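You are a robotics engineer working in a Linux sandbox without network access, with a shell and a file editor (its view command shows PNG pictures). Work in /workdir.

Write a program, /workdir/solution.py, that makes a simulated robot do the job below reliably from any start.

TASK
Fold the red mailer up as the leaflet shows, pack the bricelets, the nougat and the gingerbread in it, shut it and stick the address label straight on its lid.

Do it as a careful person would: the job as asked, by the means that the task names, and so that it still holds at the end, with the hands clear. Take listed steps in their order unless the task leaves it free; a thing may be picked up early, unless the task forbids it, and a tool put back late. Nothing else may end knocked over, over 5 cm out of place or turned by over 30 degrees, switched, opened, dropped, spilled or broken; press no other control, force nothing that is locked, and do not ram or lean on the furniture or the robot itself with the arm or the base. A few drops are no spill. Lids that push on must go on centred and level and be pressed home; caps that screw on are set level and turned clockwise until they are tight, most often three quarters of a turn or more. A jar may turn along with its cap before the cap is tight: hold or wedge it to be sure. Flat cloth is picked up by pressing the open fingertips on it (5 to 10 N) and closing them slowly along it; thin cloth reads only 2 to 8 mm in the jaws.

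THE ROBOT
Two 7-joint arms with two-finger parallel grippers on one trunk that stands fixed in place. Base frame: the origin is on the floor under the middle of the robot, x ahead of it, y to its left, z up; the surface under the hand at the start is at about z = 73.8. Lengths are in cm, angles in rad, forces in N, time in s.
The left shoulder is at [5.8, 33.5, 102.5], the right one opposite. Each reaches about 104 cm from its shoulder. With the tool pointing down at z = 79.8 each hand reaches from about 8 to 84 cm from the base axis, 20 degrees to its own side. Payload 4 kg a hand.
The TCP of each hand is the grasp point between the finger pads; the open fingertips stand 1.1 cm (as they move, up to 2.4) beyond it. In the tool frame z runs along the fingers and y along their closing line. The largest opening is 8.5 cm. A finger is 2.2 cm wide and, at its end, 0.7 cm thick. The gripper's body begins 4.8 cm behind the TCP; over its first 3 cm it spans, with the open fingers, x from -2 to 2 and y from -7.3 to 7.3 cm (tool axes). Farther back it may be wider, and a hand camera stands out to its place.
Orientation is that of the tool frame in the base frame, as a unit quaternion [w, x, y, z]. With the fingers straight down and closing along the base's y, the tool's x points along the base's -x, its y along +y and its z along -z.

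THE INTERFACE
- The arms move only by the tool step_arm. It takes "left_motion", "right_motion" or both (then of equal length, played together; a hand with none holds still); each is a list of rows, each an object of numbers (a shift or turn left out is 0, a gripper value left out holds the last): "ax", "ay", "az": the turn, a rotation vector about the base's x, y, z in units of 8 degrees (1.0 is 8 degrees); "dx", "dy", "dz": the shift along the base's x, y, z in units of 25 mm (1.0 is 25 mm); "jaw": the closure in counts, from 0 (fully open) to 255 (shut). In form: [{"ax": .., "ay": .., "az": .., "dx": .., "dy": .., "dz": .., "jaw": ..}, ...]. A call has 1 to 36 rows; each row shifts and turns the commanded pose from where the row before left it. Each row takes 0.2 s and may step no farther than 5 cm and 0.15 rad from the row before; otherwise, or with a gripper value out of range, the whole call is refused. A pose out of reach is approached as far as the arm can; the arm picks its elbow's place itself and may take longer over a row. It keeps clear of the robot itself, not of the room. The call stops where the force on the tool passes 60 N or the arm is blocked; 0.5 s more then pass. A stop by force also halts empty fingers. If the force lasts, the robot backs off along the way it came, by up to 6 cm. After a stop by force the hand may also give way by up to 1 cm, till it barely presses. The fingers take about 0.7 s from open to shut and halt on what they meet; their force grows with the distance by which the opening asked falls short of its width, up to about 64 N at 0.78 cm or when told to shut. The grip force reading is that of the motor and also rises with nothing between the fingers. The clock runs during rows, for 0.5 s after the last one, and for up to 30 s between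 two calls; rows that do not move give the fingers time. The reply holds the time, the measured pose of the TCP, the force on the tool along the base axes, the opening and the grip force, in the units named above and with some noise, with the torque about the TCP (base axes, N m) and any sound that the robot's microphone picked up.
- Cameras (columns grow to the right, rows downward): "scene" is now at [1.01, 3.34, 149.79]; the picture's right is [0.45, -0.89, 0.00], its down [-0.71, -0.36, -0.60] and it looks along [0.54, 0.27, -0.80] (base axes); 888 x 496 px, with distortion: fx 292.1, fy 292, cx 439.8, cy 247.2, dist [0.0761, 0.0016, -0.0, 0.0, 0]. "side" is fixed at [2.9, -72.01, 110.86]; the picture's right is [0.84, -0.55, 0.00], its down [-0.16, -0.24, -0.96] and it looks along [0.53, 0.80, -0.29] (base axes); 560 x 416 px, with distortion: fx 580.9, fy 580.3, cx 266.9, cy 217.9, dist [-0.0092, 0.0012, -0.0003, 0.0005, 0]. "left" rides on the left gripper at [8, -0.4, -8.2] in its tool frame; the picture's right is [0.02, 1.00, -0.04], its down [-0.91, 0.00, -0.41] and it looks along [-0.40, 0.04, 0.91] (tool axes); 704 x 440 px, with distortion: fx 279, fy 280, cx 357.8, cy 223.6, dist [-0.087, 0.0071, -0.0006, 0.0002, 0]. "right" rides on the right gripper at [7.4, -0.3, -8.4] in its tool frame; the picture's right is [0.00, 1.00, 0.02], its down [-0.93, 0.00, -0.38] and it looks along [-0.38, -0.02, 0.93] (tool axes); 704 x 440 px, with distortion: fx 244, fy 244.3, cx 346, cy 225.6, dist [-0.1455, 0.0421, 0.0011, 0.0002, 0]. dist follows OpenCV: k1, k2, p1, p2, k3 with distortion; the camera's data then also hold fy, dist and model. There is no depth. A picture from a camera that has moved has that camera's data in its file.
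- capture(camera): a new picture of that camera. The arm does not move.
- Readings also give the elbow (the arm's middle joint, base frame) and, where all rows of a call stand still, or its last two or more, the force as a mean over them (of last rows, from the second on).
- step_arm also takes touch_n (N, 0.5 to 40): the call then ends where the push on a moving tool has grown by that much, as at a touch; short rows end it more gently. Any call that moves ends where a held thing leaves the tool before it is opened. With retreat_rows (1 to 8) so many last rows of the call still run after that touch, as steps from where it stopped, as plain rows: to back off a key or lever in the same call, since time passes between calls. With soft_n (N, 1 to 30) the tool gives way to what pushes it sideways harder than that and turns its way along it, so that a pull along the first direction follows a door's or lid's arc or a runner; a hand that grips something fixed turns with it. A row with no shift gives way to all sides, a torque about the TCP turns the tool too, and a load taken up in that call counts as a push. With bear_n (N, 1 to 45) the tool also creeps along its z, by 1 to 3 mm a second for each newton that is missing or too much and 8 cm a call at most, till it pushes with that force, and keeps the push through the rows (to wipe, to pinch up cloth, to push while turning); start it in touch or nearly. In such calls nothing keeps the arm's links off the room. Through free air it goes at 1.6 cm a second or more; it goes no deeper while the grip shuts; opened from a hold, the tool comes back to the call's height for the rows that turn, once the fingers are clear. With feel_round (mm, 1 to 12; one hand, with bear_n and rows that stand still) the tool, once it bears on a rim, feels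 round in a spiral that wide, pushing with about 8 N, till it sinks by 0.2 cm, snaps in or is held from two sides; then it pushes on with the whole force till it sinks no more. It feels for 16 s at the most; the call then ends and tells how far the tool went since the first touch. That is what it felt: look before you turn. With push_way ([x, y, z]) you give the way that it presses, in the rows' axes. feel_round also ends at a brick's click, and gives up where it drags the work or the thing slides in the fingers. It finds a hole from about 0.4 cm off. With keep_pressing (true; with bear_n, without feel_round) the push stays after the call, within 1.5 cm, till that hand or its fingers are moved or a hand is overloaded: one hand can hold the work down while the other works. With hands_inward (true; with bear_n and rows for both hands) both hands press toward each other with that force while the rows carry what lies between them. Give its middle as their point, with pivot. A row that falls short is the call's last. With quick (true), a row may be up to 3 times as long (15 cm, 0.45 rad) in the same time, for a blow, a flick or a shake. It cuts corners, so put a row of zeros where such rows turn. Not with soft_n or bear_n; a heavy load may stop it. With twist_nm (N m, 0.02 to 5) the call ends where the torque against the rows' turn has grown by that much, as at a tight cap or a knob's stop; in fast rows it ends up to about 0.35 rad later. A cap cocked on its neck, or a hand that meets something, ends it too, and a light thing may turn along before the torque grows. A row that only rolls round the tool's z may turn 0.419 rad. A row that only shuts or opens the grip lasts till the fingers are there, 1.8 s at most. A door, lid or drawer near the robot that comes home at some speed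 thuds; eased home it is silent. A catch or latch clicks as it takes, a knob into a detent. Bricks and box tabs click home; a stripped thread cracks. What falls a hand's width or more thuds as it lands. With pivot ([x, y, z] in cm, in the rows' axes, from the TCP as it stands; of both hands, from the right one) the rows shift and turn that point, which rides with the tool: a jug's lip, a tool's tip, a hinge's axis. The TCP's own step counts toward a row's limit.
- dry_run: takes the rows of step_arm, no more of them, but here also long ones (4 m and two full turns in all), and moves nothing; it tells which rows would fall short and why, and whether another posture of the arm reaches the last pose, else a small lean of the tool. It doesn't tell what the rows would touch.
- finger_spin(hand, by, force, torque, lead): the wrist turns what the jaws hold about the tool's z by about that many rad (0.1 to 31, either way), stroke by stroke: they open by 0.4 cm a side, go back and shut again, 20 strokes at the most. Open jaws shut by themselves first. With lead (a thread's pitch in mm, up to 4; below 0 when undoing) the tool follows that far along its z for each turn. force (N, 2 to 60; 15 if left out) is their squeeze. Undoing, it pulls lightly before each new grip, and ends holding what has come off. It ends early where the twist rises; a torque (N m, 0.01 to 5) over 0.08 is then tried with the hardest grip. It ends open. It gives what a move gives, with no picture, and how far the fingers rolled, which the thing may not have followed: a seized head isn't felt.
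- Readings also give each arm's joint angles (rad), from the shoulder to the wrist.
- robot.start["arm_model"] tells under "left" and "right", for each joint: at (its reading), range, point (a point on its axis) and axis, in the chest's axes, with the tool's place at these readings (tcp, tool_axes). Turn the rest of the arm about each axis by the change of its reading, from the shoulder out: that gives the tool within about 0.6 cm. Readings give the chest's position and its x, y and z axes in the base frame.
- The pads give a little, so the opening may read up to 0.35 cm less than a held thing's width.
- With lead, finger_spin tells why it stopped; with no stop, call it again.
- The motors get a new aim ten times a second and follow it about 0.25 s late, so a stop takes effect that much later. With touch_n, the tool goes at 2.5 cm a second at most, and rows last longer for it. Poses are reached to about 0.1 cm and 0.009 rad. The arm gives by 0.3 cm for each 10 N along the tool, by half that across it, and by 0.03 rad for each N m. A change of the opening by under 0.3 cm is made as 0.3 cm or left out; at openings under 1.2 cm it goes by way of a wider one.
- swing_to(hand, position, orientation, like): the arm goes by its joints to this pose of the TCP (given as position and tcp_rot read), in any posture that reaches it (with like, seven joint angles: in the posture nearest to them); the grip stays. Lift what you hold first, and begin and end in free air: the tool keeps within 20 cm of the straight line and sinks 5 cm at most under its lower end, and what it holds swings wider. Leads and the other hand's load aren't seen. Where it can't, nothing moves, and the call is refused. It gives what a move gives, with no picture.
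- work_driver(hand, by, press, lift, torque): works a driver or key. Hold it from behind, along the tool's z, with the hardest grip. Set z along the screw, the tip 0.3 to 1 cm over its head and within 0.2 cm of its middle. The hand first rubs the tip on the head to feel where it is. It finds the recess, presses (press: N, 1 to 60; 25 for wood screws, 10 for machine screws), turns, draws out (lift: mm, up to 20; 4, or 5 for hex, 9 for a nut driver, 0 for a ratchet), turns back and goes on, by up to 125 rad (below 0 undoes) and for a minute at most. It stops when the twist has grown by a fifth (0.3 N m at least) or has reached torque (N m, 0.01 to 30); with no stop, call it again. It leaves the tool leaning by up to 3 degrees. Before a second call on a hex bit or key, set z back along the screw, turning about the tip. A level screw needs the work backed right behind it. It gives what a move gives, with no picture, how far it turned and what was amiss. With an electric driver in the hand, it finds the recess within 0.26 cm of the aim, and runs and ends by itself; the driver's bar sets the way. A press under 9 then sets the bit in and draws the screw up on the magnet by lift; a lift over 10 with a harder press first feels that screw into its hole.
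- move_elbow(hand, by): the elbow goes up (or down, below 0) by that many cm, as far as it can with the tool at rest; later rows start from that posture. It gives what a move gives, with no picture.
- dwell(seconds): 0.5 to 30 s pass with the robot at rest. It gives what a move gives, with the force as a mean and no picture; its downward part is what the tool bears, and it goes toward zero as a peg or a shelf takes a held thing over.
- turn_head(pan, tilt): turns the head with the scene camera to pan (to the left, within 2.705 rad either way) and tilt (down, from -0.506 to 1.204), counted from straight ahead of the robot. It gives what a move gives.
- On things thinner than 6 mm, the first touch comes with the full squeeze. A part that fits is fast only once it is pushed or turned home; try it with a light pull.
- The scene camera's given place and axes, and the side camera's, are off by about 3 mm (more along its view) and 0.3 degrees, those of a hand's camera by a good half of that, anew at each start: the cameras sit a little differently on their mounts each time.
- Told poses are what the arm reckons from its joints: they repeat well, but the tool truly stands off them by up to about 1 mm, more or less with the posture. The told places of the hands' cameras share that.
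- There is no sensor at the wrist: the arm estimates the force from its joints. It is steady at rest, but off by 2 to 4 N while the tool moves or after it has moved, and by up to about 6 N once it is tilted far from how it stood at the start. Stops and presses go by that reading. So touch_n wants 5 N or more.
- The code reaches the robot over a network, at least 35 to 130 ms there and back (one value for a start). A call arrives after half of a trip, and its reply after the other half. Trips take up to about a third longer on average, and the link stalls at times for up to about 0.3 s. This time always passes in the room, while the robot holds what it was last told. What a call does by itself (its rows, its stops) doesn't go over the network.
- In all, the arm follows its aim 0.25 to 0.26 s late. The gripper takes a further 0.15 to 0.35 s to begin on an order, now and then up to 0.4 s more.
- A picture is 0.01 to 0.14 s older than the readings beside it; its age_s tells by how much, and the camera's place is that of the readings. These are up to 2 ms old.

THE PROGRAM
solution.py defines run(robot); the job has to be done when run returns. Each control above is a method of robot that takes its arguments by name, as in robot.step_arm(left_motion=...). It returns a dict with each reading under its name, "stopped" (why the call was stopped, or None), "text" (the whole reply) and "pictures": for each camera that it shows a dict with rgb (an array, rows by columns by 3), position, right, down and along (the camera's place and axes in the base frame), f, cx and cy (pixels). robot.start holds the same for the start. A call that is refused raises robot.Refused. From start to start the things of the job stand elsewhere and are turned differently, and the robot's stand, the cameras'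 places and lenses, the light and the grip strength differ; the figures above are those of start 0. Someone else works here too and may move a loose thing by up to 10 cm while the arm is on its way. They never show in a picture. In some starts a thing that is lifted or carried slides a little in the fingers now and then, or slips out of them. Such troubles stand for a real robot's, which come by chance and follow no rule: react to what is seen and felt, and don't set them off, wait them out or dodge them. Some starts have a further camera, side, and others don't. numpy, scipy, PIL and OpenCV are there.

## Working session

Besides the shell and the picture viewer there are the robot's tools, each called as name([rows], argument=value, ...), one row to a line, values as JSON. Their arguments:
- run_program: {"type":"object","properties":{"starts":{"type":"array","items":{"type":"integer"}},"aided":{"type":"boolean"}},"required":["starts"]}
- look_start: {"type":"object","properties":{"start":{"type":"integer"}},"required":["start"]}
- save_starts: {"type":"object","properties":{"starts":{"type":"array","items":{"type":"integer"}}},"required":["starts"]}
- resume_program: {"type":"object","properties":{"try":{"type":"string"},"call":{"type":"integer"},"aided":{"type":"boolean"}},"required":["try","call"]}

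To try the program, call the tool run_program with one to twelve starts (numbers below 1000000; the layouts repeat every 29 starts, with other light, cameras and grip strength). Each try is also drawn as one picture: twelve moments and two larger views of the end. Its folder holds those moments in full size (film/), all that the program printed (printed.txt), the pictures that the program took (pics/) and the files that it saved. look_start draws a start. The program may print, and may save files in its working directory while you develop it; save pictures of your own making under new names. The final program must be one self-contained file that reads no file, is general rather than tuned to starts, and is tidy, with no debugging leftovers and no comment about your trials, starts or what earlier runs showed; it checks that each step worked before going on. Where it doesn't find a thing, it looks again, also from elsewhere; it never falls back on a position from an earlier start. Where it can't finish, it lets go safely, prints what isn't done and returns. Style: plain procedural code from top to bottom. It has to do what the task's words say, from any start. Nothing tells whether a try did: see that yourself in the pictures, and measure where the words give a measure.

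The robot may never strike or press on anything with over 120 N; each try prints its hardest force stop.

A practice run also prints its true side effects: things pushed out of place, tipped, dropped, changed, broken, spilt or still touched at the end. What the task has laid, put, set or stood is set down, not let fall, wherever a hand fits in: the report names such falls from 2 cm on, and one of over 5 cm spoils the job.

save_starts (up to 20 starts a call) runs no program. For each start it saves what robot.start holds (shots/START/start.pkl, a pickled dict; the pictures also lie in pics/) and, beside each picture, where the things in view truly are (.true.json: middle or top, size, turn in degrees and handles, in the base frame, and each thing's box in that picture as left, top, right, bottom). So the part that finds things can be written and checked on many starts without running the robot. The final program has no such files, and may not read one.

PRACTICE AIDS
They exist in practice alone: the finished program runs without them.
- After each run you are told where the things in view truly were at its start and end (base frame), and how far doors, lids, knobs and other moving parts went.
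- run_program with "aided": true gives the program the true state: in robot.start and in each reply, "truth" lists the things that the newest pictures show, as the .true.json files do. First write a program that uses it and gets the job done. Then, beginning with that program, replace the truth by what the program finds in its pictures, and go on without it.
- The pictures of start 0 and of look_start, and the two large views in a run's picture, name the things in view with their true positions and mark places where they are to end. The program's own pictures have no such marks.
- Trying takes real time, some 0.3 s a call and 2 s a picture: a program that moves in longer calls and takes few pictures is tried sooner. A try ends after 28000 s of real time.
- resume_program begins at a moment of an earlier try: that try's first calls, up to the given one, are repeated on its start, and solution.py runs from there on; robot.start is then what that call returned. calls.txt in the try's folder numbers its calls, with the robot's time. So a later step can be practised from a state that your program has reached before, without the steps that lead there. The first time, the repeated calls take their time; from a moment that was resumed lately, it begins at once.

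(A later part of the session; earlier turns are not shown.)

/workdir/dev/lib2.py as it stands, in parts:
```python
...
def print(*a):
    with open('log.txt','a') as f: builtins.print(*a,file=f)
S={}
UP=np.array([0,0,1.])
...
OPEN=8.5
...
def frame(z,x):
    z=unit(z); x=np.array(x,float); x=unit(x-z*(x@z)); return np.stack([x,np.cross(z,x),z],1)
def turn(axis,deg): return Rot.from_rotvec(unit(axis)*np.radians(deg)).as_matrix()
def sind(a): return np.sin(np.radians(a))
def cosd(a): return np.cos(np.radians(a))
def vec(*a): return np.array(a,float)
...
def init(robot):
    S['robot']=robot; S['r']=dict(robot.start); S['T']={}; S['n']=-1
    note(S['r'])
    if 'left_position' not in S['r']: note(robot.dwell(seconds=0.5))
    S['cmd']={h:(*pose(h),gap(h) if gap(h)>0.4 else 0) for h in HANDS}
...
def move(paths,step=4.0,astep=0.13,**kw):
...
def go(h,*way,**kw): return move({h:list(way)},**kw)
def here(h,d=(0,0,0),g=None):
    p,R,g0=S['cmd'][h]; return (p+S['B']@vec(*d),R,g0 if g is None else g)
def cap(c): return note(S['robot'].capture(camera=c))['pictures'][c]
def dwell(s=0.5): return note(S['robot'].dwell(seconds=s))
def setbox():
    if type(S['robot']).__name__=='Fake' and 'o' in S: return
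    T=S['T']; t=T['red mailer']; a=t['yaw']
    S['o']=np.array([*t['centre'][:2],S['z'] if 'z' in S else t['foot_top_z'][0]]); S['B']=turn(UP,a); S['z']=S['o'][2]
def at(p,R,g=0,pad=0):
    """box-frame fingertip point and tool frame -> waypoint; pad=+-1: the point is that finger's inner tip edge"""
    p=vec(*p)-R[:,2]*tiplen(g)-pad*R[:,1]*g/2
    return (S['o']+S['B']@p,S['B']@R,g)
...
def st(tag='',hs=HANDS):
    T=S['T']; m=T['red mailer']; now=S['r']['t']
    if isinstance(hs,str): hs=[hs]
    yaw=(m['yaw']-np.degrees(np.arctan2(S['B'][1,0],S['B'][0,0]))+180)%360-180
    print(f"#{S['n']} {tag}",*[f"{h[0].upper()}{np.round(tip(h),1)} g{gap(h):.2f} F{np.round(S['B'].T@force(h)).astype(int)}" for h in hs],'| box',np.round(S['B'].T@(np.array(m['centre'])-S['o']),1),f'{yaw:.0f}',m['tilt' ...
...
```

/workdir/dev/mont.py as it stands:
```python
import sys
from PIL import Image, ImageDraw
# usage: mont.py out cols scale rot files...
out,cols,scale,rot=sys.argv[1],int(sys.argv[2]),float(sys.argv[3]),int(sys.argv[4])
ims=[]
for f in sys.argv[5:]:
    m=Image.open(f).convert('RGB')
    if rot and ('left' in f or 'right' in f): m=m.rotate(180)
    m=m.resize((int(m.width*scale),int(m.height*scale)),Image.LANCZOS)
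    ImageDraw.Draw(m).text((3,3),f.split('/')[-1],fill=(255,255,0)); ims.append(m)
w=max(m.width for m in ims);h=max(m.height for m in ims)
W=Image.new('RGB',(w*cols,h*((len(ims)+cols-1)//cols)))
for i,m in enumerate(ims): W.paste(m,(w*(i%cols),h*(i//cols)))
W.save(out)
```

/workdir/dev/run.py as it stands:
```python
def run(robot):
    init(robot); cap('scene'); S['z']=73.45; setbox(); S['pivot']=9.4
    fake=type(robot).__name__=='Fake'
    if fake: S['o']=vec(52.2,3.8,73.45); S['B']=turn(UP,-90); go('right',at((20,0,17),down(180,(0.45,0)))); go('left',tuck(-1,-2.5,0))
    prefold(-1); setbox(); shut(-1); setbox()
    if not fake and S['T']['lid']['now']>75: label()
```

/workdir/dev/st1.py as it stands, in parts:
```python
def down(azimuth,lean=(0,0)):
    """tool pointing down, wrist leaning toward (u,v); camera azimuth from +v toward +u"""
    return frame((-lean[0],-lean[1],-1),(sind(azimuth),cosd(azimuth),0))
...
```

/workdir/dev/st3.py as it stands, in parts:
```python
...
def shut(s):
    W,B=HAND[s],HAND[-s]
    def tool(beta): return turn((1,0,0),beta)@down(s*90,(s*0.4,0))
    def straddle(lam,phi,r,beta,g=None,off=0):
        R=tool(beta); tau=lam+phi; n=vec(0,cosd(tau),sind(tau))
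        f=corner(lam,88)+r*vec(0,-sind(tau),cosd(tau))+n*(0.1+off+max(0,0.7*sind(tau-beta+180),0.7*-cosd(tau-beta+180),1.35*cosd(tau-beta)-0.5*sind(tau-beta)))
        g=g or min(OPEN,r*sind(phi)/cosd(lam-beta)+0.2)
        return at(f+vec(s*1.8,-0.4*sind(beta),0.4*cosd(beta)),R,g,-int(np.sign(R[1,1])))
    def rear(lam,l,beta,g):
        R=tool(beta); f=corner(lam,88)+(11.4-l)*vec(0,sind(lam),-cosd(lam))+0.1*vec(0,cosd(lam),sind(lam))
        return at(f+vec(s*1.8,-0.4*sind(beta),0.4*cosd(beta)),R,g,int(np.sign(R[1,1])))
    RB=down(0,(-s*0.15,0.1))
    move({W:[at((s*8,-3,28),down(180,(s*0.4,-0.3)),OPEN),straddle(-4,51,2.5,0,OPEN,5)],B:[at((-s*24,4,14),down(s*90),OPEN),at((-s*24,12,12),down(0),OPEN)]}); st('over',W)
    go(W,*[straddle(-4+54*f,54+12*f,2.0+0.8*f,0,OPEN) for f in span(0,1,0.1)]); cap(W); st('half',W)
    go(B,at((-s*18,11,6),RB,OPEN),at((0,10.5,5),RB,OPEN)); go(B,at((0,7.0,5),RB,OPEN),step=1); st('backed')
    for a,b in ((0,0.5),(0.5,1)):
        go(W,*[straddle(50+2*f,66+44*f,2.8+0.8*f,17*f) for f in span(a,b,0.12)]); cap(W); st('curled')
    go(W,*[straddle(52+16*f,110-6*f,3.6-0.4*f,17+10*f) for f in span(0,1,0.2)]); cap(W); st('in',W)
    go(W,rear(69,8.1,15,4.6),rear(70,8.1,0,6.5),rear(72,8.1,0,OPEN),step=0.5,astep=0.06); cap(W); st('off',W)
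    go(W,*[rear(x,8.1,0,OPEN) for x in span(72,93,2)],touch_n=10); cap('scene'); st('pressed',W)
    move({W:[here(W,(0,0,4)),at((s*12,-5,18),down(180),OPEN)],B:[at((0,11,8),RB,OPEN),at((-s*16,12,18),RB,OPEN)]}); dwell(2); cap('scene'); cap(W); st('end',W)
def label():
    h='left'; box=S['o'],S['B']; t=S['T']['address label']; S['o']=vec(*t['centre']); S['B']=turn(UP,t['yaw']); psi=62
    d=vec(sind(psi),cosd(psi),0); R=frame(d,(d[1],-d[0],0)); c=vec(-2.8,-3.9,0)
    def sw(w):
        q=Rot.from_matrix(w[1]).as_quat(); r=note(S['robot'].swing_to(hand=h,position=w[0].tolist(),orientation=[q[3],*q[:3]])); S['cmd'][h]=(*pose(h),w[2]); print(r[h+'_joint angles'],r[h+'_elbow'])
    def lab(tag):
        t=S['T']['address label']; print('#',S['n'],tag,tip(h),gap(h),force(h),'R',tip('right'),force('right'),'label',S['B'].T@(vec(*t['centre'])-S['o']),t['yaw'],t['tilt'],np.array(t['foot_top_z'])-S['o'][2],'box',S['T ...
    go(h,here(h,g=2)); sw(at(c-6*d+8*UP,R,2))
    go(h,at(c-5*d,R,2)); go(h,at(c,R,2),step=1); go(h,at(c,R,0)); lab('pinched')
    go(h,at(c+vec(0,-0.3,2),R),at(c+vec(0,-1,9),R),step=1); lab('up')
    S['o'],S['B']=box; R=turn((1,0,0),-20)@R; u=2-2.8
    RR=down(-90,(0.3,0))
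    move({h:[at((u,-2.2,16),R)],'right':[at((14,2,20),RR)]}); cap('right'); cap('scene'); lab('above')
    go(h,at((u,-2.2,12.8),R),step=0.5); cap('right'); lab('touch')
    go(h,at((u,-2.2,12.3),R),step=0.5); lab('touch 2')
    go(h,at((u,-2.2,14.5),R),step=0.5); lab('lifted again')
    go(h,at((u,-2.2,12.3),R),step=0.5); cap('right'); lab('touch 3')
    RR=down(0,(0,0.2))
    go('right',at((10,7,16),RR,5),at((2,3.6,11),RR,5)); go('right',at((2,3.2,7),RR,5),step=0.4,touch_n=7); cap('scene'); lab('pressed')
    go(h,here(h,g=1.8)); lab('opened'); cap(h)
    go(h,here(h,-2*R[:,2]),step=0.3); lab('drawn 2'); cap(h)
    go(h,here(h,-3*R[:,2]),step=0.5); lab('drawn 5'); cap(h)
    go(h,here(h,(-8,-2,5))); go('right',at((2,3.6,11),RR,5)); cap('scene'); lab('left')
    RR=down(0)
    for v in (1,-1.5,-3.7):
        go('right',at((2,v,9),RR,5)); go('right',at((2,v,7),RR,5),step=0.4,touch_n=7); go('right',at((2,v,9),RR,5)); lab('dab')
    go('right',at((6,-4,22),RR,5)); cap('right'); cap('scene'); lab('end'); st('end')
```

```bash
cd /workdir && python3 - <<'EOF'
s=open('dev/st3.py').read()
s=s.replace("0.7*sind(tau-beta+180),0.7*-cosd(tau-beta+180)","0.7*cosd(tau-beta)")
s=s.replace("    go(W,rear(69,8.1,15,4.6),rear(70","    go(W,rear(69,8.1,20,4.3)); st('eased',W); go(B,at((0,11,8),RB,OPEN),at((-s*16,12,18),RB,OPEN))\n    go(W,rear(69,8.1,15,4.6),rear(70")
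s=s.replace("move({W:[here(W,(0,0,4)),at((s*12,-5,18),down(180),OPEN)],B:[at((0,11,8),RB,OPEN),at((-s*16,12,18),RB,OPEN)]})","go(W,here(W,(0,0,4)),at((s*12,-5,18),down(180),OPEN))")
open('dev/st3.py','w').write(s)
EOF
dev/B lib2.py st1.py st2.py st3.py run.py; python3 dev/fake.py 5
```

```text
FAKE call 18 arms close 1.5 row 7
FAKE call 19 arms close 0.6 row 3
FAKE call 20 arms close 2.0 row 1
FAKE call 22 arms close 2.0 row 5
FAKE call 24 arms close 2.0 row 0
```

resume_program(try="031_start5", call=197, aided=true)

```text
start 5: the program ran to its end; ended at 461 s after 73 calls; force stops 0; side effects: gp label is still touched; picture: runs/033_start5/film.png
truly, at the start (base frame, cm): red mailer middle [45.9, 5.7, 73.5], turned -64.0 degrees; bricelets middle [44.4, -33.2, 74.3], turned 59.0 degrees; red mailer inside top [46.3, 5.9, 73.6], turned -64.0 degrees; nougat middle [54.7, -27.4, 74.2], turned -74.0 degrees; gingerbread middle [63.7, -30.4, 74.2], turned -114.0 degrees; address label middle [51.4, 39.2, 81.0], turned -88.0 degrees; red mailer right inner wall middle [55.1, -12.7, 73.5], turned to 0.0 degrees (shut 90.0, open 0.0); red mailer left back ear middle [49.0, 20.4, 73.5], turned to 0.0 degrees (shut 90.0, open 0.0); red mailer right wall top middle [53.4, -9.3, 73.5], turned to 0.0 degrees (shut 90.0, open 0.0); red mailer left lid wing middle [57.8, 24.2, 73.5], turned to 0.0 degrees (shut 90.0, open 0.0); red mailer left outer wall middle [40.1, 17.3, 73.5], turned to -0.0 degrees (shut 90.0, open 0.0); red mailer back wall middle [54.4, 10.0, 73.5], turned to -0.0 degrees (shut 90.0, open 0.0); red mailer left wall top middle [38.4, 20.8, 73.5], turned to 0.0 degrees (shut 90.0, open 0.0); red mailer lid middle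 [62.7, 14.1, 73.5], turned to 0.0 degrees (shut 90.0, open 0.0); label feeder middle [55.1, 39.4, 77.2], turned -88.0 degrees; red mailer left inner wall middle [36.8, 24.1, 73.5], turned to 0.0 degrees (shut 90.0, open 0.0)
truly, at the end (base frame, cm): red mailer middle [53.1, 4.1, 73.5], turned -91.0 degrees; bricelets middle [53.2, 4.0, 76.0], turned 88.0 degrees; gingerbread middle [53.3, 4.1, 77.6], turned -92.0 degrees; address label middle [47.2, 15.4, 86.0], turned -133.0 degrees; red mailer left wall top middle [53.3, 13.2, 80.8], turned to 81.8 degrees (shut 90.0, open 0.0); red mailer left front ear middle [49.7, 13.3, 77.3], turned to 89.9 degrees (shut 90.0, open 0.0); red mailer left lid wing middle [53.3, 12.3, 77.8], turned to 97.0 degrees (shut 90.0, open 0.0); red mailer right wall top middle [52.9, -5.0, 80.8], turned to 80.6 degrees (shut 90.0, open 0.0); red mailer left outer wall middle [53.3, 13.4, 77.2], turned to 89.7 degrees (shut 90.0, open 0.0); red mailer left inner wall middle [53.3, 12.9, 77.3], turned to 97.6 degrees (shut 90.0, open 0.0); red mailer lid middle [53.1, 4.1, 80.5], turned to 91.1 degrees (shut 90.0, open 0.0); red mailer left back ear middle [56.5, 13.1, 76.9], turned to 89.5 degrees (shut 90.0, open 0.0); red mailer right lid wing middle [52.9, -4.1, 77.8], turned to 95.7 degrees (shut 90.0, open 0.0); red mailer right front ear middle [49.2, -4.9, 77.3], turned to 89.8 degrees (shut 90.0, open 0.0); red mailer right inner wall middle [52.9, -4.7, 77.3], turned to 98.8 degrees (shut 90.0, open 0.0); red mailer right outer wall middle [52.9, -5.3, 77.2], turned to 89.7 degrees (shut 90.0, open 0.0)
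truly, parts that move: red mailer right inner wall turns from 90 (shut) to 0 (open) degrees: 0 at the start, 0 to 100.1 on the way, 98.8 at the end; red mailer left back ear turns from 90 (shut) to 0 (open) degrees: 0 at the start, 0 to 89.5 on the way, 89.5 at the end; red mailer right wall top turns from 90 (shut) to 0 (open) degrees: 0 at the start, 0 to 81 on the way, 80.6 at the end; red mailer left lid wing turns from 90 (shut) to 0 (open) degrees: 0 at the start, 0 to 97.2 on the way, 97 at the end; red mailer left outer wall turns from 90 (shut) to 0 (open) degrees: -0 at the start, -0 to 89.7 on the way, 89.7 at the end; red mailer back wall turns from 90 (shut) to 0 (open) degrees: -0 at the start, -0 to 91.1 on the way, 91 at the end; red mailer left wall top turns from 90 (shut) to 0 (open) degrees: 0 at the start, 0 to 81.8 on the way, 81.8 at the end; red mailer lid turns from 90 (shut) to 0 (open) degrees: 0 at the start, -13.4 to 91.1 on the way, 91.1 at the end
```

```bash
cd /workdir; cut -c1-260 $(dev/L)/log.txt | sed 's/[lr][bf]e=90 //g;s/[lr]iw=9. //g;s/[lr]ow=90 //g;s/[lr]wt=8.//g'
```

```text
#3 side held R[ 9.1 -3.5  5.2] g0.65 F[ 0 -2  0] | box [-0.   0.1  0.1] 0 0 fw=84 llw=97 lid=4 rlw=96  tf=2
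#5 prefold L[-3.7  7.2 19.1] g0.19 F[-5  3  6] | box [0.1 0.2 0.1] 0 0 fw=84 llw=97 lid=-13 riw=100 rlw=96  tf=96
#8 let go L[-5.3  0.5 24.3] g4.01 F[-1  5  0] | box [-0.   0.1  0.1] 0 0 bw=84 fw=84 llw=97 riw=100 rlw=96  tf=54
#11 side free R[19.8 -2.9 11.9] g3.05 F[ 1 -1  0] | box [-0.1  0.1  0. ] 0 0 llw=97  rlw=96  tf=54
#13 over L[-1.8 13.3 24.9] g8.52 F[-2  1  1] | box [0. 0. 0.] 0 0 bw=84 llw=97 rlw=96  tf=54
#15 half L[-1.8 -0.9 14. ] g8.52 F[-2  3  2] | box [0. 0. 0.] 0 0 bw=91 fw=84 llw=97  lid=46 rlw=96  tf=74
#17 backed L[-1.9 -0.8 14. ] g8.52 F[-2  3  2] R[-0.   7.2  5. ] g8.52 F[1 1 1] | box [0. 0. 0.] 0 0 bw=91 llw=97  lid=45 rlw=96  tf=76
#19 curled L[-1.8 -2.7 13. ] g4.56 F[-3  2  4] R[-0.   7.2  5. ] g8.52 F[1 1 0] | box [0.2 0.2 0. ] -1 0 bw=91 llw=97  lid=48 rlw=96  tf=89
#21 curled L[-1.8 -2.1 12.1] g4.27 F[-2  2  2] R[-0.   7.3  5. ] g8.52 F[1 2 0] | box [0.2 0.2 0. ] -1 0 bw=91 fw=84 llw=97  lid=51 rlw=96 tf=110
#23 in L[-1.9 -3.2  9.8] g4.32 F[-1  2  3] | box [0.2 0.2 0. ] -1 0 bw=91 fw=84 llw=97  lid=65 tf=107
#24 eased L[-1.8 -3.4 10.1] g4.27 F[-2  2  4] | box [0.2 0.1 0. ] 0 0 bw=91 fw=84 llw=97  lid=65 rlw=96 tf=101
#27 off L[-1.8 -5.6 10.4] g8.52 F[-3  3  2] | box [ 0.1 -0.2  0.1] 1 0 fw=83 llw=97  lid=67 rlw=96  tf=101
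#29 pressed L[-1.8 -6.1  7.5] g8.52 F[-2  3  3] | box [ 0.1 -0.2  0. ] 1 0 bw=91 fw=83 llw=97  lid=91 rlw=96 tf=89
#34 end L[-11.8  -4.9  18. ] g8.52 F[1 2 1] | box [ 0.1 -0.2  0. ] 1 0 fw=83 llw=97  lid=91 rlw=96  tf=89
[-1.246, 1.189, -0.218, 1.665, -0.906, 1.592, -1.929] [17.89, 70.09, 118.33]
# 39 pinched [-2.8  -3.87 -0.1 ] 0.05 [ 4.6  2.4 -0.3] R [51.87 11.82 10.45] [-0.1 -0.1 -1.3] label [0. 0. 0.] -88.0 0 [-0.1  0. ] box [53.1, 4.1, 73.5] -91.0
# 40 up [-2.83 -4.91  9.01] 0.05 [ 4.6  3.7 -0.3] R [51.87 11.81 10.44] [-0.3 -0.7 -0.6] label [-0.15 -1.4   6.9 ] -94.0 28 [4.1 9.6] box [53.1, 4.1, 73.5] -91.0
# 43 above [-0.99 -2.15 16.04] 0.0 [ 4.6  4.8 -0.2] R [14.01  2.28 20.06] [-0.5 -0.3 -0.7] label [ 1.99  0.83 13.05] -101.0 41 [ 9.45 16.65] box [53.1, 4.1, 73.5] -91.0
# 45 touch [-0.88 -2.18 12.83] 0.05 [4.5 3.8 0.4] R [14.02  2.27 20.06] [-0.5 -0.2 -0.8] label [ 2.38  1.04 10.65] -99.0 36 [ 7.55 13.85] box [53.1, 4.1, 73.5] -91.0
# 46 touch 2 [-0.89 -2.2  12.29] 0.05 [3.8 4.4 1.1] R [14.02  2.27 20.06] [-0.5 -0.3 -0.7] label [ 2.38  1.14 10.25] -98.0 35 [ 7.35 13.15] box [53.1, 4.1, 73.5] -91.0
# 47 lifted again [-0.9  -2.2  14.53] 0.05 [3.8 3.4 0.7] R [14.02  2.27 20.06] [-0.5 -0.2 -0.9] label [ 2.38  1.04 12.45] -98.0 36 [ 9.35 15.45] box [53.1, 4.1, 73.5] -91.0
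# 49 touch 3 [-0.88 -2.24 12.25] 0.05 [4.6 3.3 1.8] R [14.02  2.27 20.06] [-0.4 -0.3 -0.9] label [ 2.38  1.14 10.25] -98.0 34 [ 7.35 13.15] box [53.1, 4.1, 73.5] -91.0
   stopped: stopped in row 11 (right hand): the force on the tool changed by as much as was asked; the commanded pose now 
# 52 pressed [-0.94 -2.22 12.11] 0.05 [ 4.   3.6 -0.7] R [2.04 3.41 7.71] [1.7 0.6 0.5] label [ 2.38  0.94 10.85] -91.0 77 [ 7.35 14.45] box [53.1, 4.1, 73.5] -91.0
# 53 opened [-0.94 -2.21 12.12] 1.8 [ 4.   3.7 -0.2] R [2.05 3.43 7.73] [ 1.9  0.7 -0.4] label [2.59 0.75 9.75] -94.0 34 [ 7.35 12.15] box [53.1, 4.1, 73.5] -91.0
# 55 drawn 2 [-2.74 -3.06 12.47] 1.8 [ 3.8  3.1 -0.7] R [2.05 3.43 7.73] [ 1.8  0.6 -0.4] label [ 1.11 -0.78  9.85] -104.0 33 [ 7.25 12.35] box [53.1, 4.1, 73.5] -91.0
# 57 drawn 5 [-5.33 -4.38 12.94] 1.8 [ 3.2  4.2 -0.8] R [2.05 3.43 7.73] [ 1.7  0.6 -0.4] label [-1.46 -2.53 10.05] -113.0 30 [ 7.15 12.85] box [53.1, 4.1, 73.5] -91.0
# 61 left [-13.38  -6.37  17.87] 1.8 [3.1 4.6 0.1] R [ 2.08  3.67 10.97] [ 0.4 -0.4 -0.6] label [-11.2   -6.1   12.55] -132.0 66 [ 6.75 18.35] box [53.1, 4.1, 73.5] -91.0
# 64 dab [-13.37  -6.4   17.89] 1.8 [4.2 3.9 0.2] R [2.09 1.07 9.01] [ 0.  -0.4 -0.5] label [-11.2   -6.1   12.55] -132.0 66 [ 6.75 18.45] box [53.1, 4.1, 73.5] -91.0
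# 67 dab [-13.37  -6.4   17.89] 1.8 [3.4 4.  0.1] R [ 2.12 -1.47  8.94] [-0.9  0.2 -0.8] label [-11.3   -6.1   12.55] -133.0 66 [ 6.75 18.45] box [53.1, 4.1, 73.5] -91.0
# 70 dab [-13.37  -6.4   17.89] 1.8 [ 3.1  3.8 -0.3] R [ 2.05 -3.63  9.  ] [-1.1  0.2  0.3] label [-11.3   -6.1   12.55] -133.0 66 [ 6.75 18.45] box [53.1, 4.1, 73.5] -91.0
# 73 end [-13.37  -6.4   17.89] 1.8 [ 3.4  3.9 -0.3] R [ 6.1  -3.95 22.08] [ 0.7  0.1 -1.2] label [-11.2   -6.1   12.55] -132.0 66 [ 6.75 18.45] box [53.1, 4.1, 73.5] -91.0
#73 end L[-13.4  -6.4  17.9] g1.80 F[-4  3  0] R[ 6.1 -4.  22.1] g4.99 F[ 0  1 -1] | box [0. 0. 0.] 0 0 llw=97  lid=91 rlw=96 
```

```bash
cd /workdir
P=$(dev/L)/pics; ls $P | grep png | tr '\n' ' '; L=($(ls $P/*left.png)); R=($(ls $P/*right.png)); python3 dev/mont.py v/m.png 3 0.9 0 ${L[5]} ${R[0]} ${R[2]} ${L[6]} ${L[7]} ${L[8]}
```

```text
241_scene.png 242_scene.png 253_scene.png 257_left.png 262_left.png 264_left.png 266_left.png 270_left.png 272_scene.png 276_scene.png 277_left.png 286_right.png 287_scene.png 289_right.png 293_right.png 296_scene.png 298_left.png 300_left.png 302_left.png 305_scene.png 316_right.png 317_scene.png 
```

View /workdir/v/m.png

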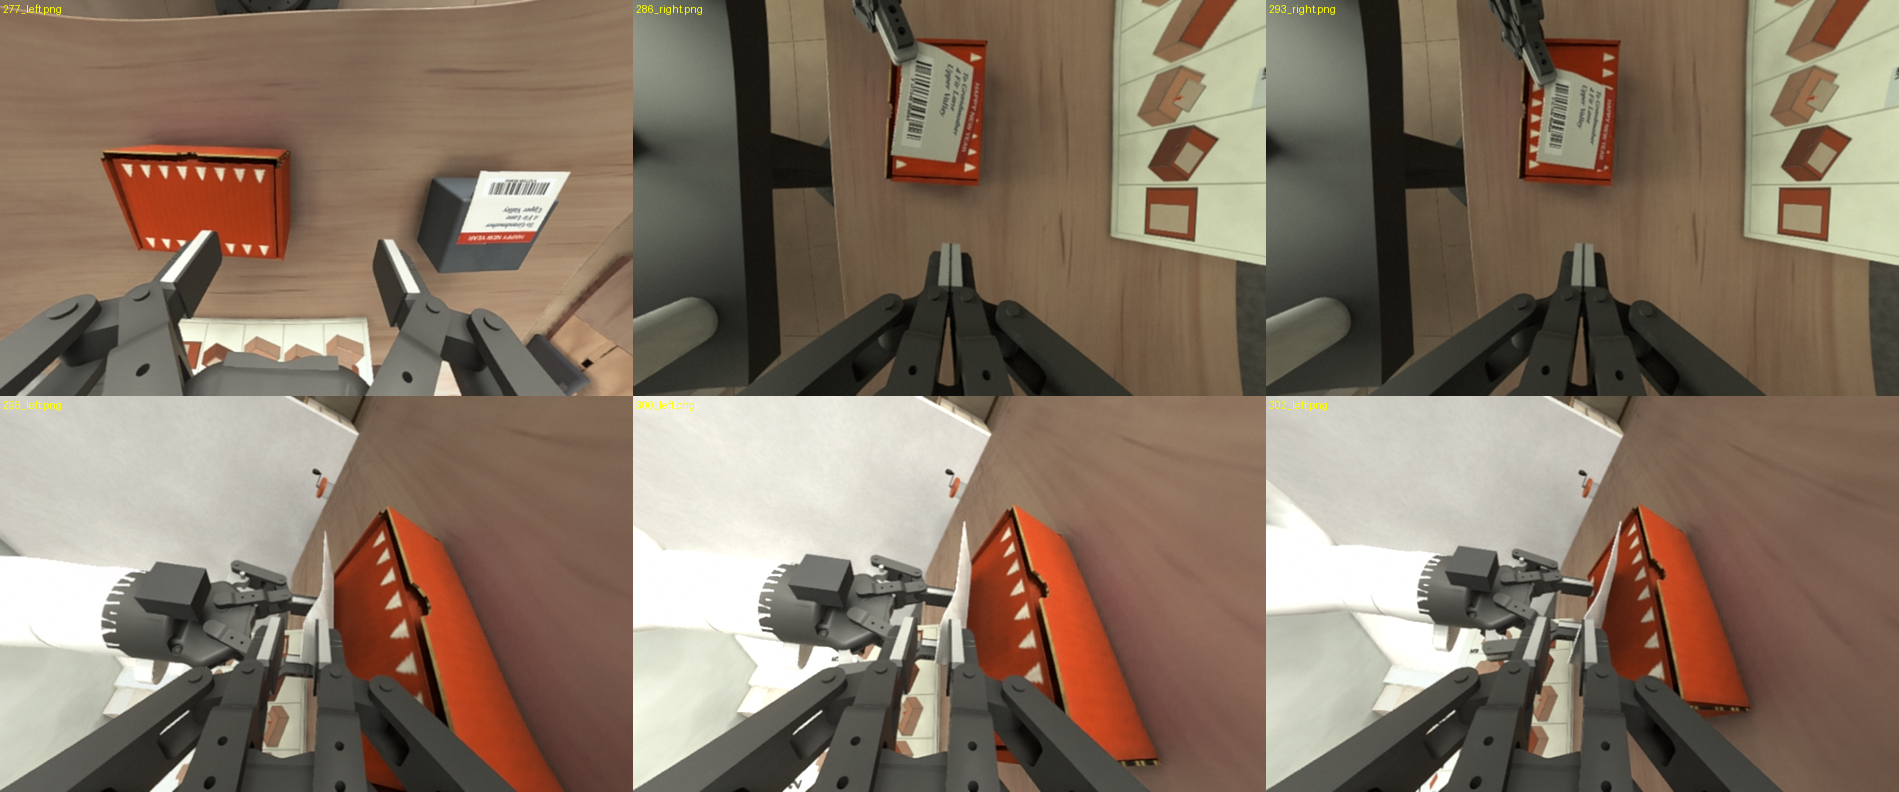

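```bash
cd /workdir && python3 - <<'EOF'
s=open('dev/st3.py').read()
a=s.index("    go(h,at(c+vec(0,-0.3,2),R)")
s=s[:a]+'''    for p in ((0,0.1,1),(0,0.5,2.5),(0,1,4),(0,2,6),(0,2,9)):
        go(h,at(c+vec(*p),R),step=0.4); lab('up')
    yaw=S['T']['address label']['yaw']-t['yaw']
    S['o'],S['B']=box; R=turn((1,0,0),-20)@turn(UP,-yaw)@R; u=2-2.8
    RR=down(-90,(0.3,0))
    move({h:[at((u,-2.2,16),R)],'right':[at((14,2,20),RR)]}); cap('right'); lab('above')
    go(h,at((u,-2.0,12.3),R),step=0.5); cap('right'); lab('touch')
    RR=down(0,(0,0.2))
    go('right',at((10,7,16),RR,5),at((2,4.3,10),RR,5))
    for z in (8.3,7.8,7.5,7.2):
        go('right',at((2,4.1,z),RR,5),step=0.3); cap(h); lab('pressed')
    dwell(1)
    go(h,here(h,g=1.8)); lab('opened'); cap(h)
    for i in range(5):
        go(h,here(h,(-0.3,-0.7,0)),step=0.2); lab('drawn')
        if i in (1,4): cap(h)
    go(h,here(h,(-8,-2,5))); go('right',at((2,3.6,13),RR,5)); cap('scene'); lab('left')
    RR=down(0)
    for v in (1,-1.5,-3.7):
        go('right',at((2,v,11),RR,5)); go('right',at((2,v,7.1),RR,5),step=0.6); lab('dab'); go('right',at((2,v,9),RR,5))
    go('right',at((6,-4,22),RR,5)); cap('right'); cap('scene'); cap(h); lab('end'); st('end')
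'''
open('dev/st3.py','w').write(s)
EOF
cat > dev/run.py <<'EOF'
def run(robot):
    init(robot); cap('scene'); S['z']=73.45; setbox(); label()
EOF
dev/B lib2.py st1.py st2.py st3.py run.py
```

```text
(no output)
```

resume_program(try="033_start5", call=231, aided=true)

```text
start 5: the program ran to its end; ended at 473 s after 50 calls; force stops 0; side effects: gp label is still touched; picture: runs/034_start5/film.png
truly, at the start (base frame, cm): red mailer middle [45.9, 5.7, 73.5], turned -64.0 degrees; bricelets middle [44.4, -33.2, 74.3], turned 59.0 degrees; red mailer inside top [46.3, 5.9, 73.6], turned -64.0 degrees; nougat middle [54.7, -27.4, 74.2], turned -74.0 degrees; gingerbread middle [63.7, -30.4, 74.2], turned -114.0 degrees; address label middle [51.4, 39.2, 81.0], turned -88.0 degrees; red mailer right inner wall middle [55.1, -12.7, 73.5], turned to 0.0 degrees (shut 90.0, open 0.0); red mailer left back ear middle [49.0, 20.4, 73.5], turned to 0.0 degrees (shut 90.0, open 0.0); red mailer right wall top middle [53.4, -9.3, 73.5], turned to 0.0 degrees (shut 90.0, open 0.0); red mailer left lid wing middle [57.8, 24.2, 73.5], turned to 0.0 degrees (shut 90.0, open 0.0); red mailer left outer wall middle [40.1, 17.3, 73.5], turned to -0.0 degrees (shut 90.0, open 0.0); red mailer back wall middle [54.4, 10.0, 73.5], turned to -0.0 degrees (shut 90.0, open 0.0); red mailer left wall top middle [38.4, 20.8, 73.5], turned to 0.0 degrees (shut 90.0, open 0.0); red mailer lid middle [62.7, 14.1, 73.5], turned to 0.0 degrees (shut 90.0, open 0.0); label feeder middle [55.1, 39.4, 77.2], turned -88.0 degrees; red mailer left inner wall middle [36.8, 24.1, 73.5], turned to 0.0 degrees (shut 90.0, open 0.0)
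truly, at the end (base frame, cm): bricelets middle [53.2, 4.1, 76.0], turned 88.0 degrees; gingerbread middle [53.3, 4.1, 77.6], turned -92.0 degrees; address label middle [46.8, 13.1, 85.7], turned -79.0 degrees; red mailer left wall top middle [53.3, 13.2, 80.8], turned to 81.8 degrees (shut 90.0, open 0.0); red mailer left front ear middle [49.7, 13.3, 77.3], turned to 89.9 degrees (shut 90.0, open 0.0); red mailer left lid wing middle [53.3, 12.3, 77.8], turned to 97.0 degrees (shut 90.0, open 0.0); red mailer left outer wall middle [53.3, 13.5, 77.2], turned to 89.7 degrees (shut 90.0, open 0.0); red mailer left inner wall middle [53.3, 12.9, 77.3], turned to 97.6 degrees (shut 90.0, open 0.0); red mailer right wall top middle [52.8, -5.0, 80.8], turned to 80.6 degrees (shut 90.0, open 0.0); red mailer lid middle [53.1, 4.1, 80.5], turned to 91.0 degrees (shut 90.0, open 0.0); red mailer left back ear middle [56.5, 13.1, 76.9], turned to 89.5 degrees (shut 90.0, open 0.0); red mailer front wall middle [46.8, 4.3, 77.1], turned to 83.4 degrees (shut 90.0, open 0.0); red mailer tuck flap middle [47.4, 4.2, 77.0], turned to 88.5 degrees (shut 90.0, open 0.0); red mailer right lid wing middle [52.9, -4.1, 77.8], turned to 95.7 degrees (shut 90.0, open 0.0); red mailer right front ear middle [49.2, -4.9, 77.3], turned to 89.8 degrees (shut 90.0, open 0.0); red mailer right inner wall middle [52.9, -4.7, 77.3], turned to 98.8 degrees (shut 90.0, open 0.0)
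truly, parts that move: red mailer right inner wall turns from 90 (shut) to 0 (open) degrees: 0 at the start, 0 to 100.1 on the way, 98.8 at the end; red mailer left back ear turns from 90 (shut) to 0 (open) degrees: 0 at the start, 0 to 89.5 on the way, 89.5 at the end; red mailer right wall top turns from 90 (shut) to 0 (open) degrees: 0 at the start, 0 to 81 on the way, 80.6 at the end; red mailer left lid wing turns from 90 (shut) to 0 (open) degrees: 0 at the start, 0 to 97.2 on the way, 97 at the end; red mailer left outer wall turns from 90 (shut) to 0 (open) degrees: -0 at the start, -0 to 89.7 on the way, 89.7 at the end; red mailer back wall turns from 90 (shut) to 0 (open) degrees: -0 at the start, -0 to 91.1 on the way, 91 at the end; red mailer left wall top turns from 90 (shut) to 0 (open) degrees: 0 at the start, 0 to 81.8 on the way, 81.8 at the end; red mailer lid turns from 90 (shut) to 0 (open) degrees: 0 at the start, -13.4 to 91 on the way, 91 at the end
```

```bash
cd /workdir; cut -c1-260 $(dev/L)/log.txt | sed 's/[lr][bf]e=90 //g;s/[lr]iw=9. //g;s/[lr]ow=90 //g;s/[lr]wt=8.//g'
```

```text
[-1.239, 1.189, -0.208, 1.667, -0.913, 1.597, -1.92] [18.22, 70.03, 118.31]
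# 6 pinched [-2.86 -3.97  0.07] 0.05 [ 3.9  2.6 -0.3] R [51.86 11.82 10.48] [ 0.4  0.8 -2.1] label [0. 0. 0.] -88.0 3 [-0.1  0.2] box [53.1, 4.1, 73.5] -91.0
# 7 up [-2.89 -3.82  1.09] 0.05 [ 5.8  3.4 -0.4] R [51.86 11.83 10.48] [ 0.5  1.  -2.1] label [0.  0.1 0.7] -89.0 10 [0.  1.5] box [53.1, 4.1, 73.5] -91.0
# 8 up [-2.82 -3.47  2.63] 0.05 [3.6 3.1 0.2] R [51.86 11.82 10.48] [ 0.3  0.8 -2.1] label [0.01 0.2  1.7 ] -90.0 18 [-0.1  3.5] box [53.1, 4.1, 73.5] -91.0
# 9 up [-2.85 -3.    4.11] 0.05 [ 5.   4.8 -0.7] R [51.86 11.82 10.48] [ 0.4  0.9 -2. ] label [-0.08  0.6   3.  ] -91.0 21 [0.9 5.1] box [53.1, 4.1, 73.5] -91.0
# 10 up [-2.9  -2.    6.09] 0.05 [ 4.2  3.9 -0.2] R [51.86 11.82 10.48] [ 0.5  0.8 -2.1] label [-0.14  1.61  5.  ] -91.0 22 [2.8 7.1] box [53.1, 4.1, 73.5] -91.0
# 11 up [-2.88 -1.99  9.15] 0.05 [4.1 4.1 0.1] R [51.86 11.82 10.48] [ 0.5  1.  -2.2] label [-0.14  1.61  8.  ] -91.0 22 [ 5.9 10.1] box [53.1, 4.1, 73.5] -91.0
# 13 above [-0.75 -2.3  16.06] 0.05 [2.7 3.9 0.5] R [14.02  1.95 20.03] [ 1.  -0.3 -0.3] label [ 1.88  1.03 13.85] -94.0 37 [10.65 17.05] box [53.1, 4.1, 73.5] -91.0
# 15 touch [-0.76 -2.18 12.46] 0.05 [2.8 3.5 0.7] R [14.04  1.99 20.02] [ 0.8 -0.2 -0.8] label [ 1.88  1.23 10.35] -93.0 35 [ 7.35 13.45] box [53.1, 4.1, 73.5] -91.0
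# 18 pressed [-0.78 -2.17 12.39] 0.05 [3.5 4.3 0.3] R [2.23 4.13 8.36] [ 1.2 -1.1  0.9] label [ 1.98  1.13 10.65] -91.0 50 [ 7.35 13.95] box [53.1, 4.1, 73.5] -91.0
# 20 pressed [-0.78 -2.17 12.39] 0.05 [4.  4.  0.2] R [2.23 4.16 7.89] [ 1.  -0.9  1.1] label [ 1.98  1.03 10.85] -92.0 61 [ 7.35 14.35] box [53.1, 4.1, 73.5] -91.0
# 22 pressed [-0.77 -2.14 12.33] 0.05 [ 4.5  3.7 -1. ] R [2.23 4.16 7.71] [ 1.  -0.2  3.7] label [ 1.98  0.93 10.85] -93.0 67 [ 7.35 14.45] box [53.1, 4.1, 73.5] -91.0
# 24 pressed [-0.74 -2.14 12.33] 0.05 [ 4.9  3.6 -2.1] R [2.22 4.18 7.59] [ 1.4 -0.9  5.5] label [ 1.98  0.93 10.85] -93.0 70 [ 7.35 14.45] box [53.1, 4.1, 73.5] -91.0
# 26 opened [-0.8  -2.14 12.42] 1.8 [ 4.9  3.5 -1.2] R [2.18 4.16 7.53] [1.3 0.  5.9] label [ 2.09  0.74 10.05] -91.0 40 [ 7.35 12.75] box [53.1, 4.1, 73.5] -91.0
# 28 drawn [-1.17 -2.78 12.41] 1.8 [5.8 3.6 1. ] R [2.18 4.16 7.53] [1.3 0.  5.9] label [1.8  0.13 9.95] -92.0 36 [ 7.35 12.55] box [53.1, 4.1, 73.5] -91.0
# 29 drawn [-1.44 -3.5  12.43] 1.8 [4.7 2.7 0.6] R [2.18 4.16 7.53] [1.3 0.  5.8] label [ 1.61 -0.77  9.95] -98.0 28 [ 7.35 12.55] box [53.1, 4.1, 73.5] -91.0
# 31 drawn [-1.75 -4.2  12.39] 1.8 [ 5.8  4.6 -0.8] R [2.18 4.16 7.53] [1.2 0.  5.9] label [ 1.33 -1.48  9.85] -100.0 25 [ 7.25 12.55] box [53.1, 4.1, 73.5] -91.0
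# 32 drawn [-2.01 -4.91 12.46] 1.8 [4.9 2.4 0.1] R [2.18 4.15 7.53] [1.4 0.1 5.8] label [ 1.04 -2.18  9.95] -101.0 26 [ 7.25 12.55] box [53.1, 4.1, 73.5] -91.0
# 33 drawn [-2.35 -5.58 12.39] 1.8 [4.9 2.7 1.4] R [2.18 4.15 7.53] [1.2 0.1 5.8] label [ 0.75 -2.79  9.85] -100.0 26 [ 7.25 12.45] box [53.1, 4.1, 73.5] -91.0
# 37 left [-10.31  -7.56  17.4 ] 1.8 [5.1 2.8 0.9] R [ 2.19  3.61 13.09] [ 0.2 -1.   0. ] label [-8.39 -6.35 12.55] -72.0 94 [ 6.85 18.25] box [53.1, 4.1, 73.5] -91.0
# 39 dab [-10.31  -7.48  17.42] 1.8 [5.2 3.6 1.3] R [2.15 1.02 7.24] [-1.6 -0.4  3.6] label [-8.39 -6.35 12.55] -72.0 96 [ 6.85 18.25] box [53.1, 4.1, 73.5] -91.0
# 42 dab [-10.32  -7.47  17.42] 1.8 [4.3 3.3 1.6] R [ 2.19 -1.5   7.15] [-0.8 -1.5  1.6] label [-8.39 -6.25 12.55] -71.0 97 [ 6.85 18.25] box [53.1, 4.1, 73.5] -91.0
# 45 dab [-10.32  -7.47  17.42] 1.8 [4.3 3.4 0.5] R [ 2.15 -3.71  7.08] [-1.1  0.2  1.5] label [-8.89 -6.46 12.25] -78.0 91 [ 6.15 18.35] box [53.1, 4.1, 73.5] -91.0
# 50 end [-10.31  -7.47  17.42] 1.8 [4.4 3.1 0.2] R [ 6.2  -4.   22.07] [ 0.5  1.  -0.7] label [-8.89 -6.46 12.25] -79.0 91 [ 6.05 18.35] box [53.1, 4.1, 73.5] -91.0
#50 end L[-10.3  -7.5  17.4] g1.80 F[-3  4  0] R[ 6.2 -4.  22.1] g4.99 F[-1  0 -1] | box [0. 0. 0.] 0 0 fw=83 llw=97  lid=91 rlw=96  tf=88
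```

```bash
cd /workdir; P=$(dev/L)/pics; ls $P | grep png | tr '\n' ' '; L=($(ls $P/*left.png)); R=($(ls $P/*right.png)); python3 - ${R[1]} ${L[0]} ${L[1]} ${L[3]} ${L[4]} ${L[5]} <<'EOF'
import sys
from PIL import Image
W=Image.new('RGB',(1800,1000))
for i,f in enumerate(sys.argv[1:]):
    m=Image.open(f).convert('RGB')
    m=m.crop((220,10,460,210)) if 'right' in f else m.crop((240,110,440,350)).rotate(-90,expand=True)
    W.paste(m.resize((600,500),Image.LANCZOS),(600*(i%3),500*(i//3)))
W.save('v/m.png')
EOF
```

```text
279_left.png 280_scene.png 293_right.png 295_right.png 298_left.png 300_left.png 302_left.png 304_left.png 307_left.png 311_left.png 315_left.png 318_scene.png 329_right.png 330_scene.png 331_left.png 
```

View /workdir/v/m.png

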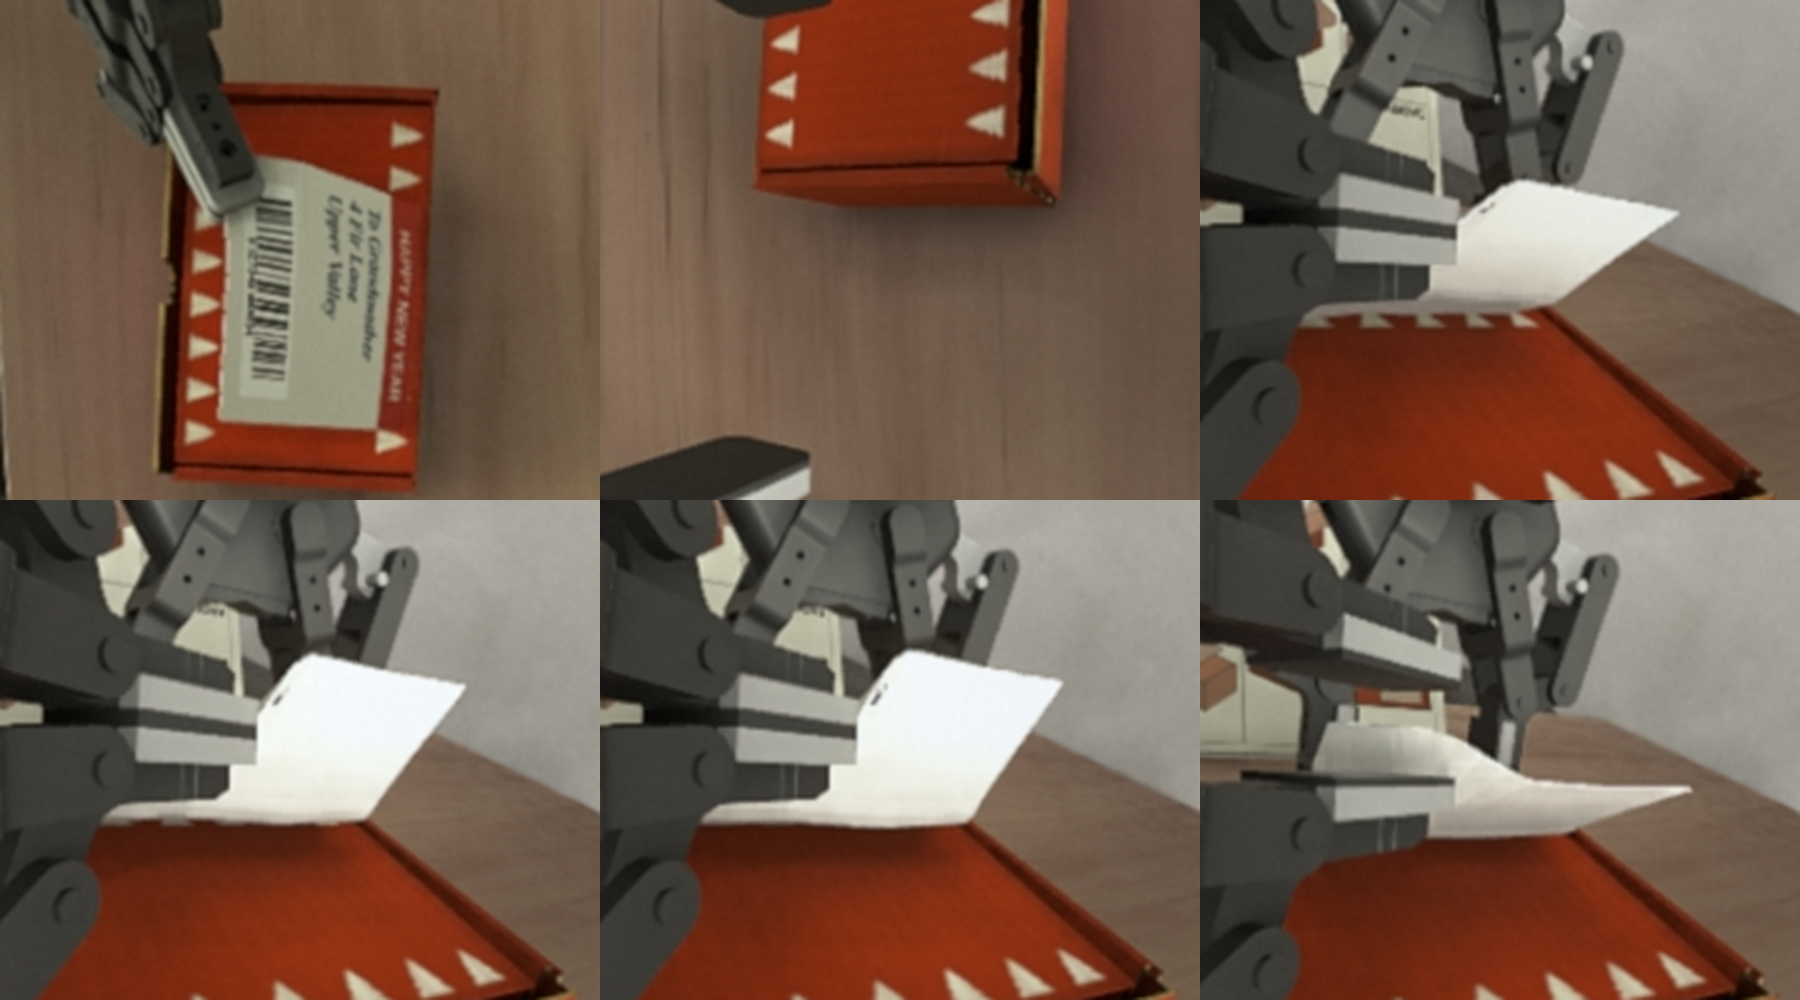

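```bash
cd /workdir
python3 - <<'EOF'
s=open('dev/st3.py').read()
a=s.index("    for p in ((0,0.1,1)")
s=s[:a]+'''    go(h,*[at(c+vec(*p),R) for p in ((0,0.1,1),(0.3,0.5,2.5),(0.8,1,4),(1.5,2,6),(1.5,2,9))],step=0.6); lab('up')
    S['o'],S['B']=box
    def lay(back,z,pitch): return at(vec(2-2.8,-3.9,7.35+z)+back*d,frame(d*cosd(pitch)-UP*sind(pitch),(d[1],-d[0],0)))
    RR=down(-90,(0.3,0))
    move({h:[lay(2,9,5)],'right':[at((14,2,20),RR)]}); cap('right'); lab('above')
    go(h,lay(2,5,11),step=0.5); cap('right'); cap(h); lab('touch')
    go(h,lay(1,3.3,20),step=0.4); cap(h); lab('lower')
    go(h,lay(0.3,1.7,29),step=0.4); cap('right'); cap(h); lab('flat')
    RR=down(90)
    go('right',at((12,3,16),RR,3.5),at((3.5,0.5,10),RR,3.5))
    for z in (7.6,7.0):
        go('right',at((3.5,0.5,z),RR,3.5),step=0.4); lab('pressed')
    dwell(1); cap(h)
    go(h,here(h,(0,0,0.6),g=1.5)); lab('opened'); cap(h)
    for i in range(5):
        go(h,here(h,-0.8*d),step=0.2); lab('drawn')
        if i in (1,4): cap(h)
    go(h,here(h,(-8,-2,5))); go('right',at((3.5,0.5,13),RR,3.5)); cap('scene'); lab('left')
    for u in (1,-1.8,6):
        go('right',at((u,0,10),RR,5.5)); go('right',at((u,0,7.0),RR,5.5),step=0.6); lab('dab'); st('dab','right'); go('right',at((u,0,9),RR,5.5))
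    go('right',at((0,0,22),RR,5)); cap('right'); cap('scene'); cap(h); lab('end'); st('end'); print(S['T']['address label'])
'''
open('dev/st3.py','w').write(s)
EOF
dev/B lib2.py st1.py st2.py st3.py run.py
```

```text
(no output)
```

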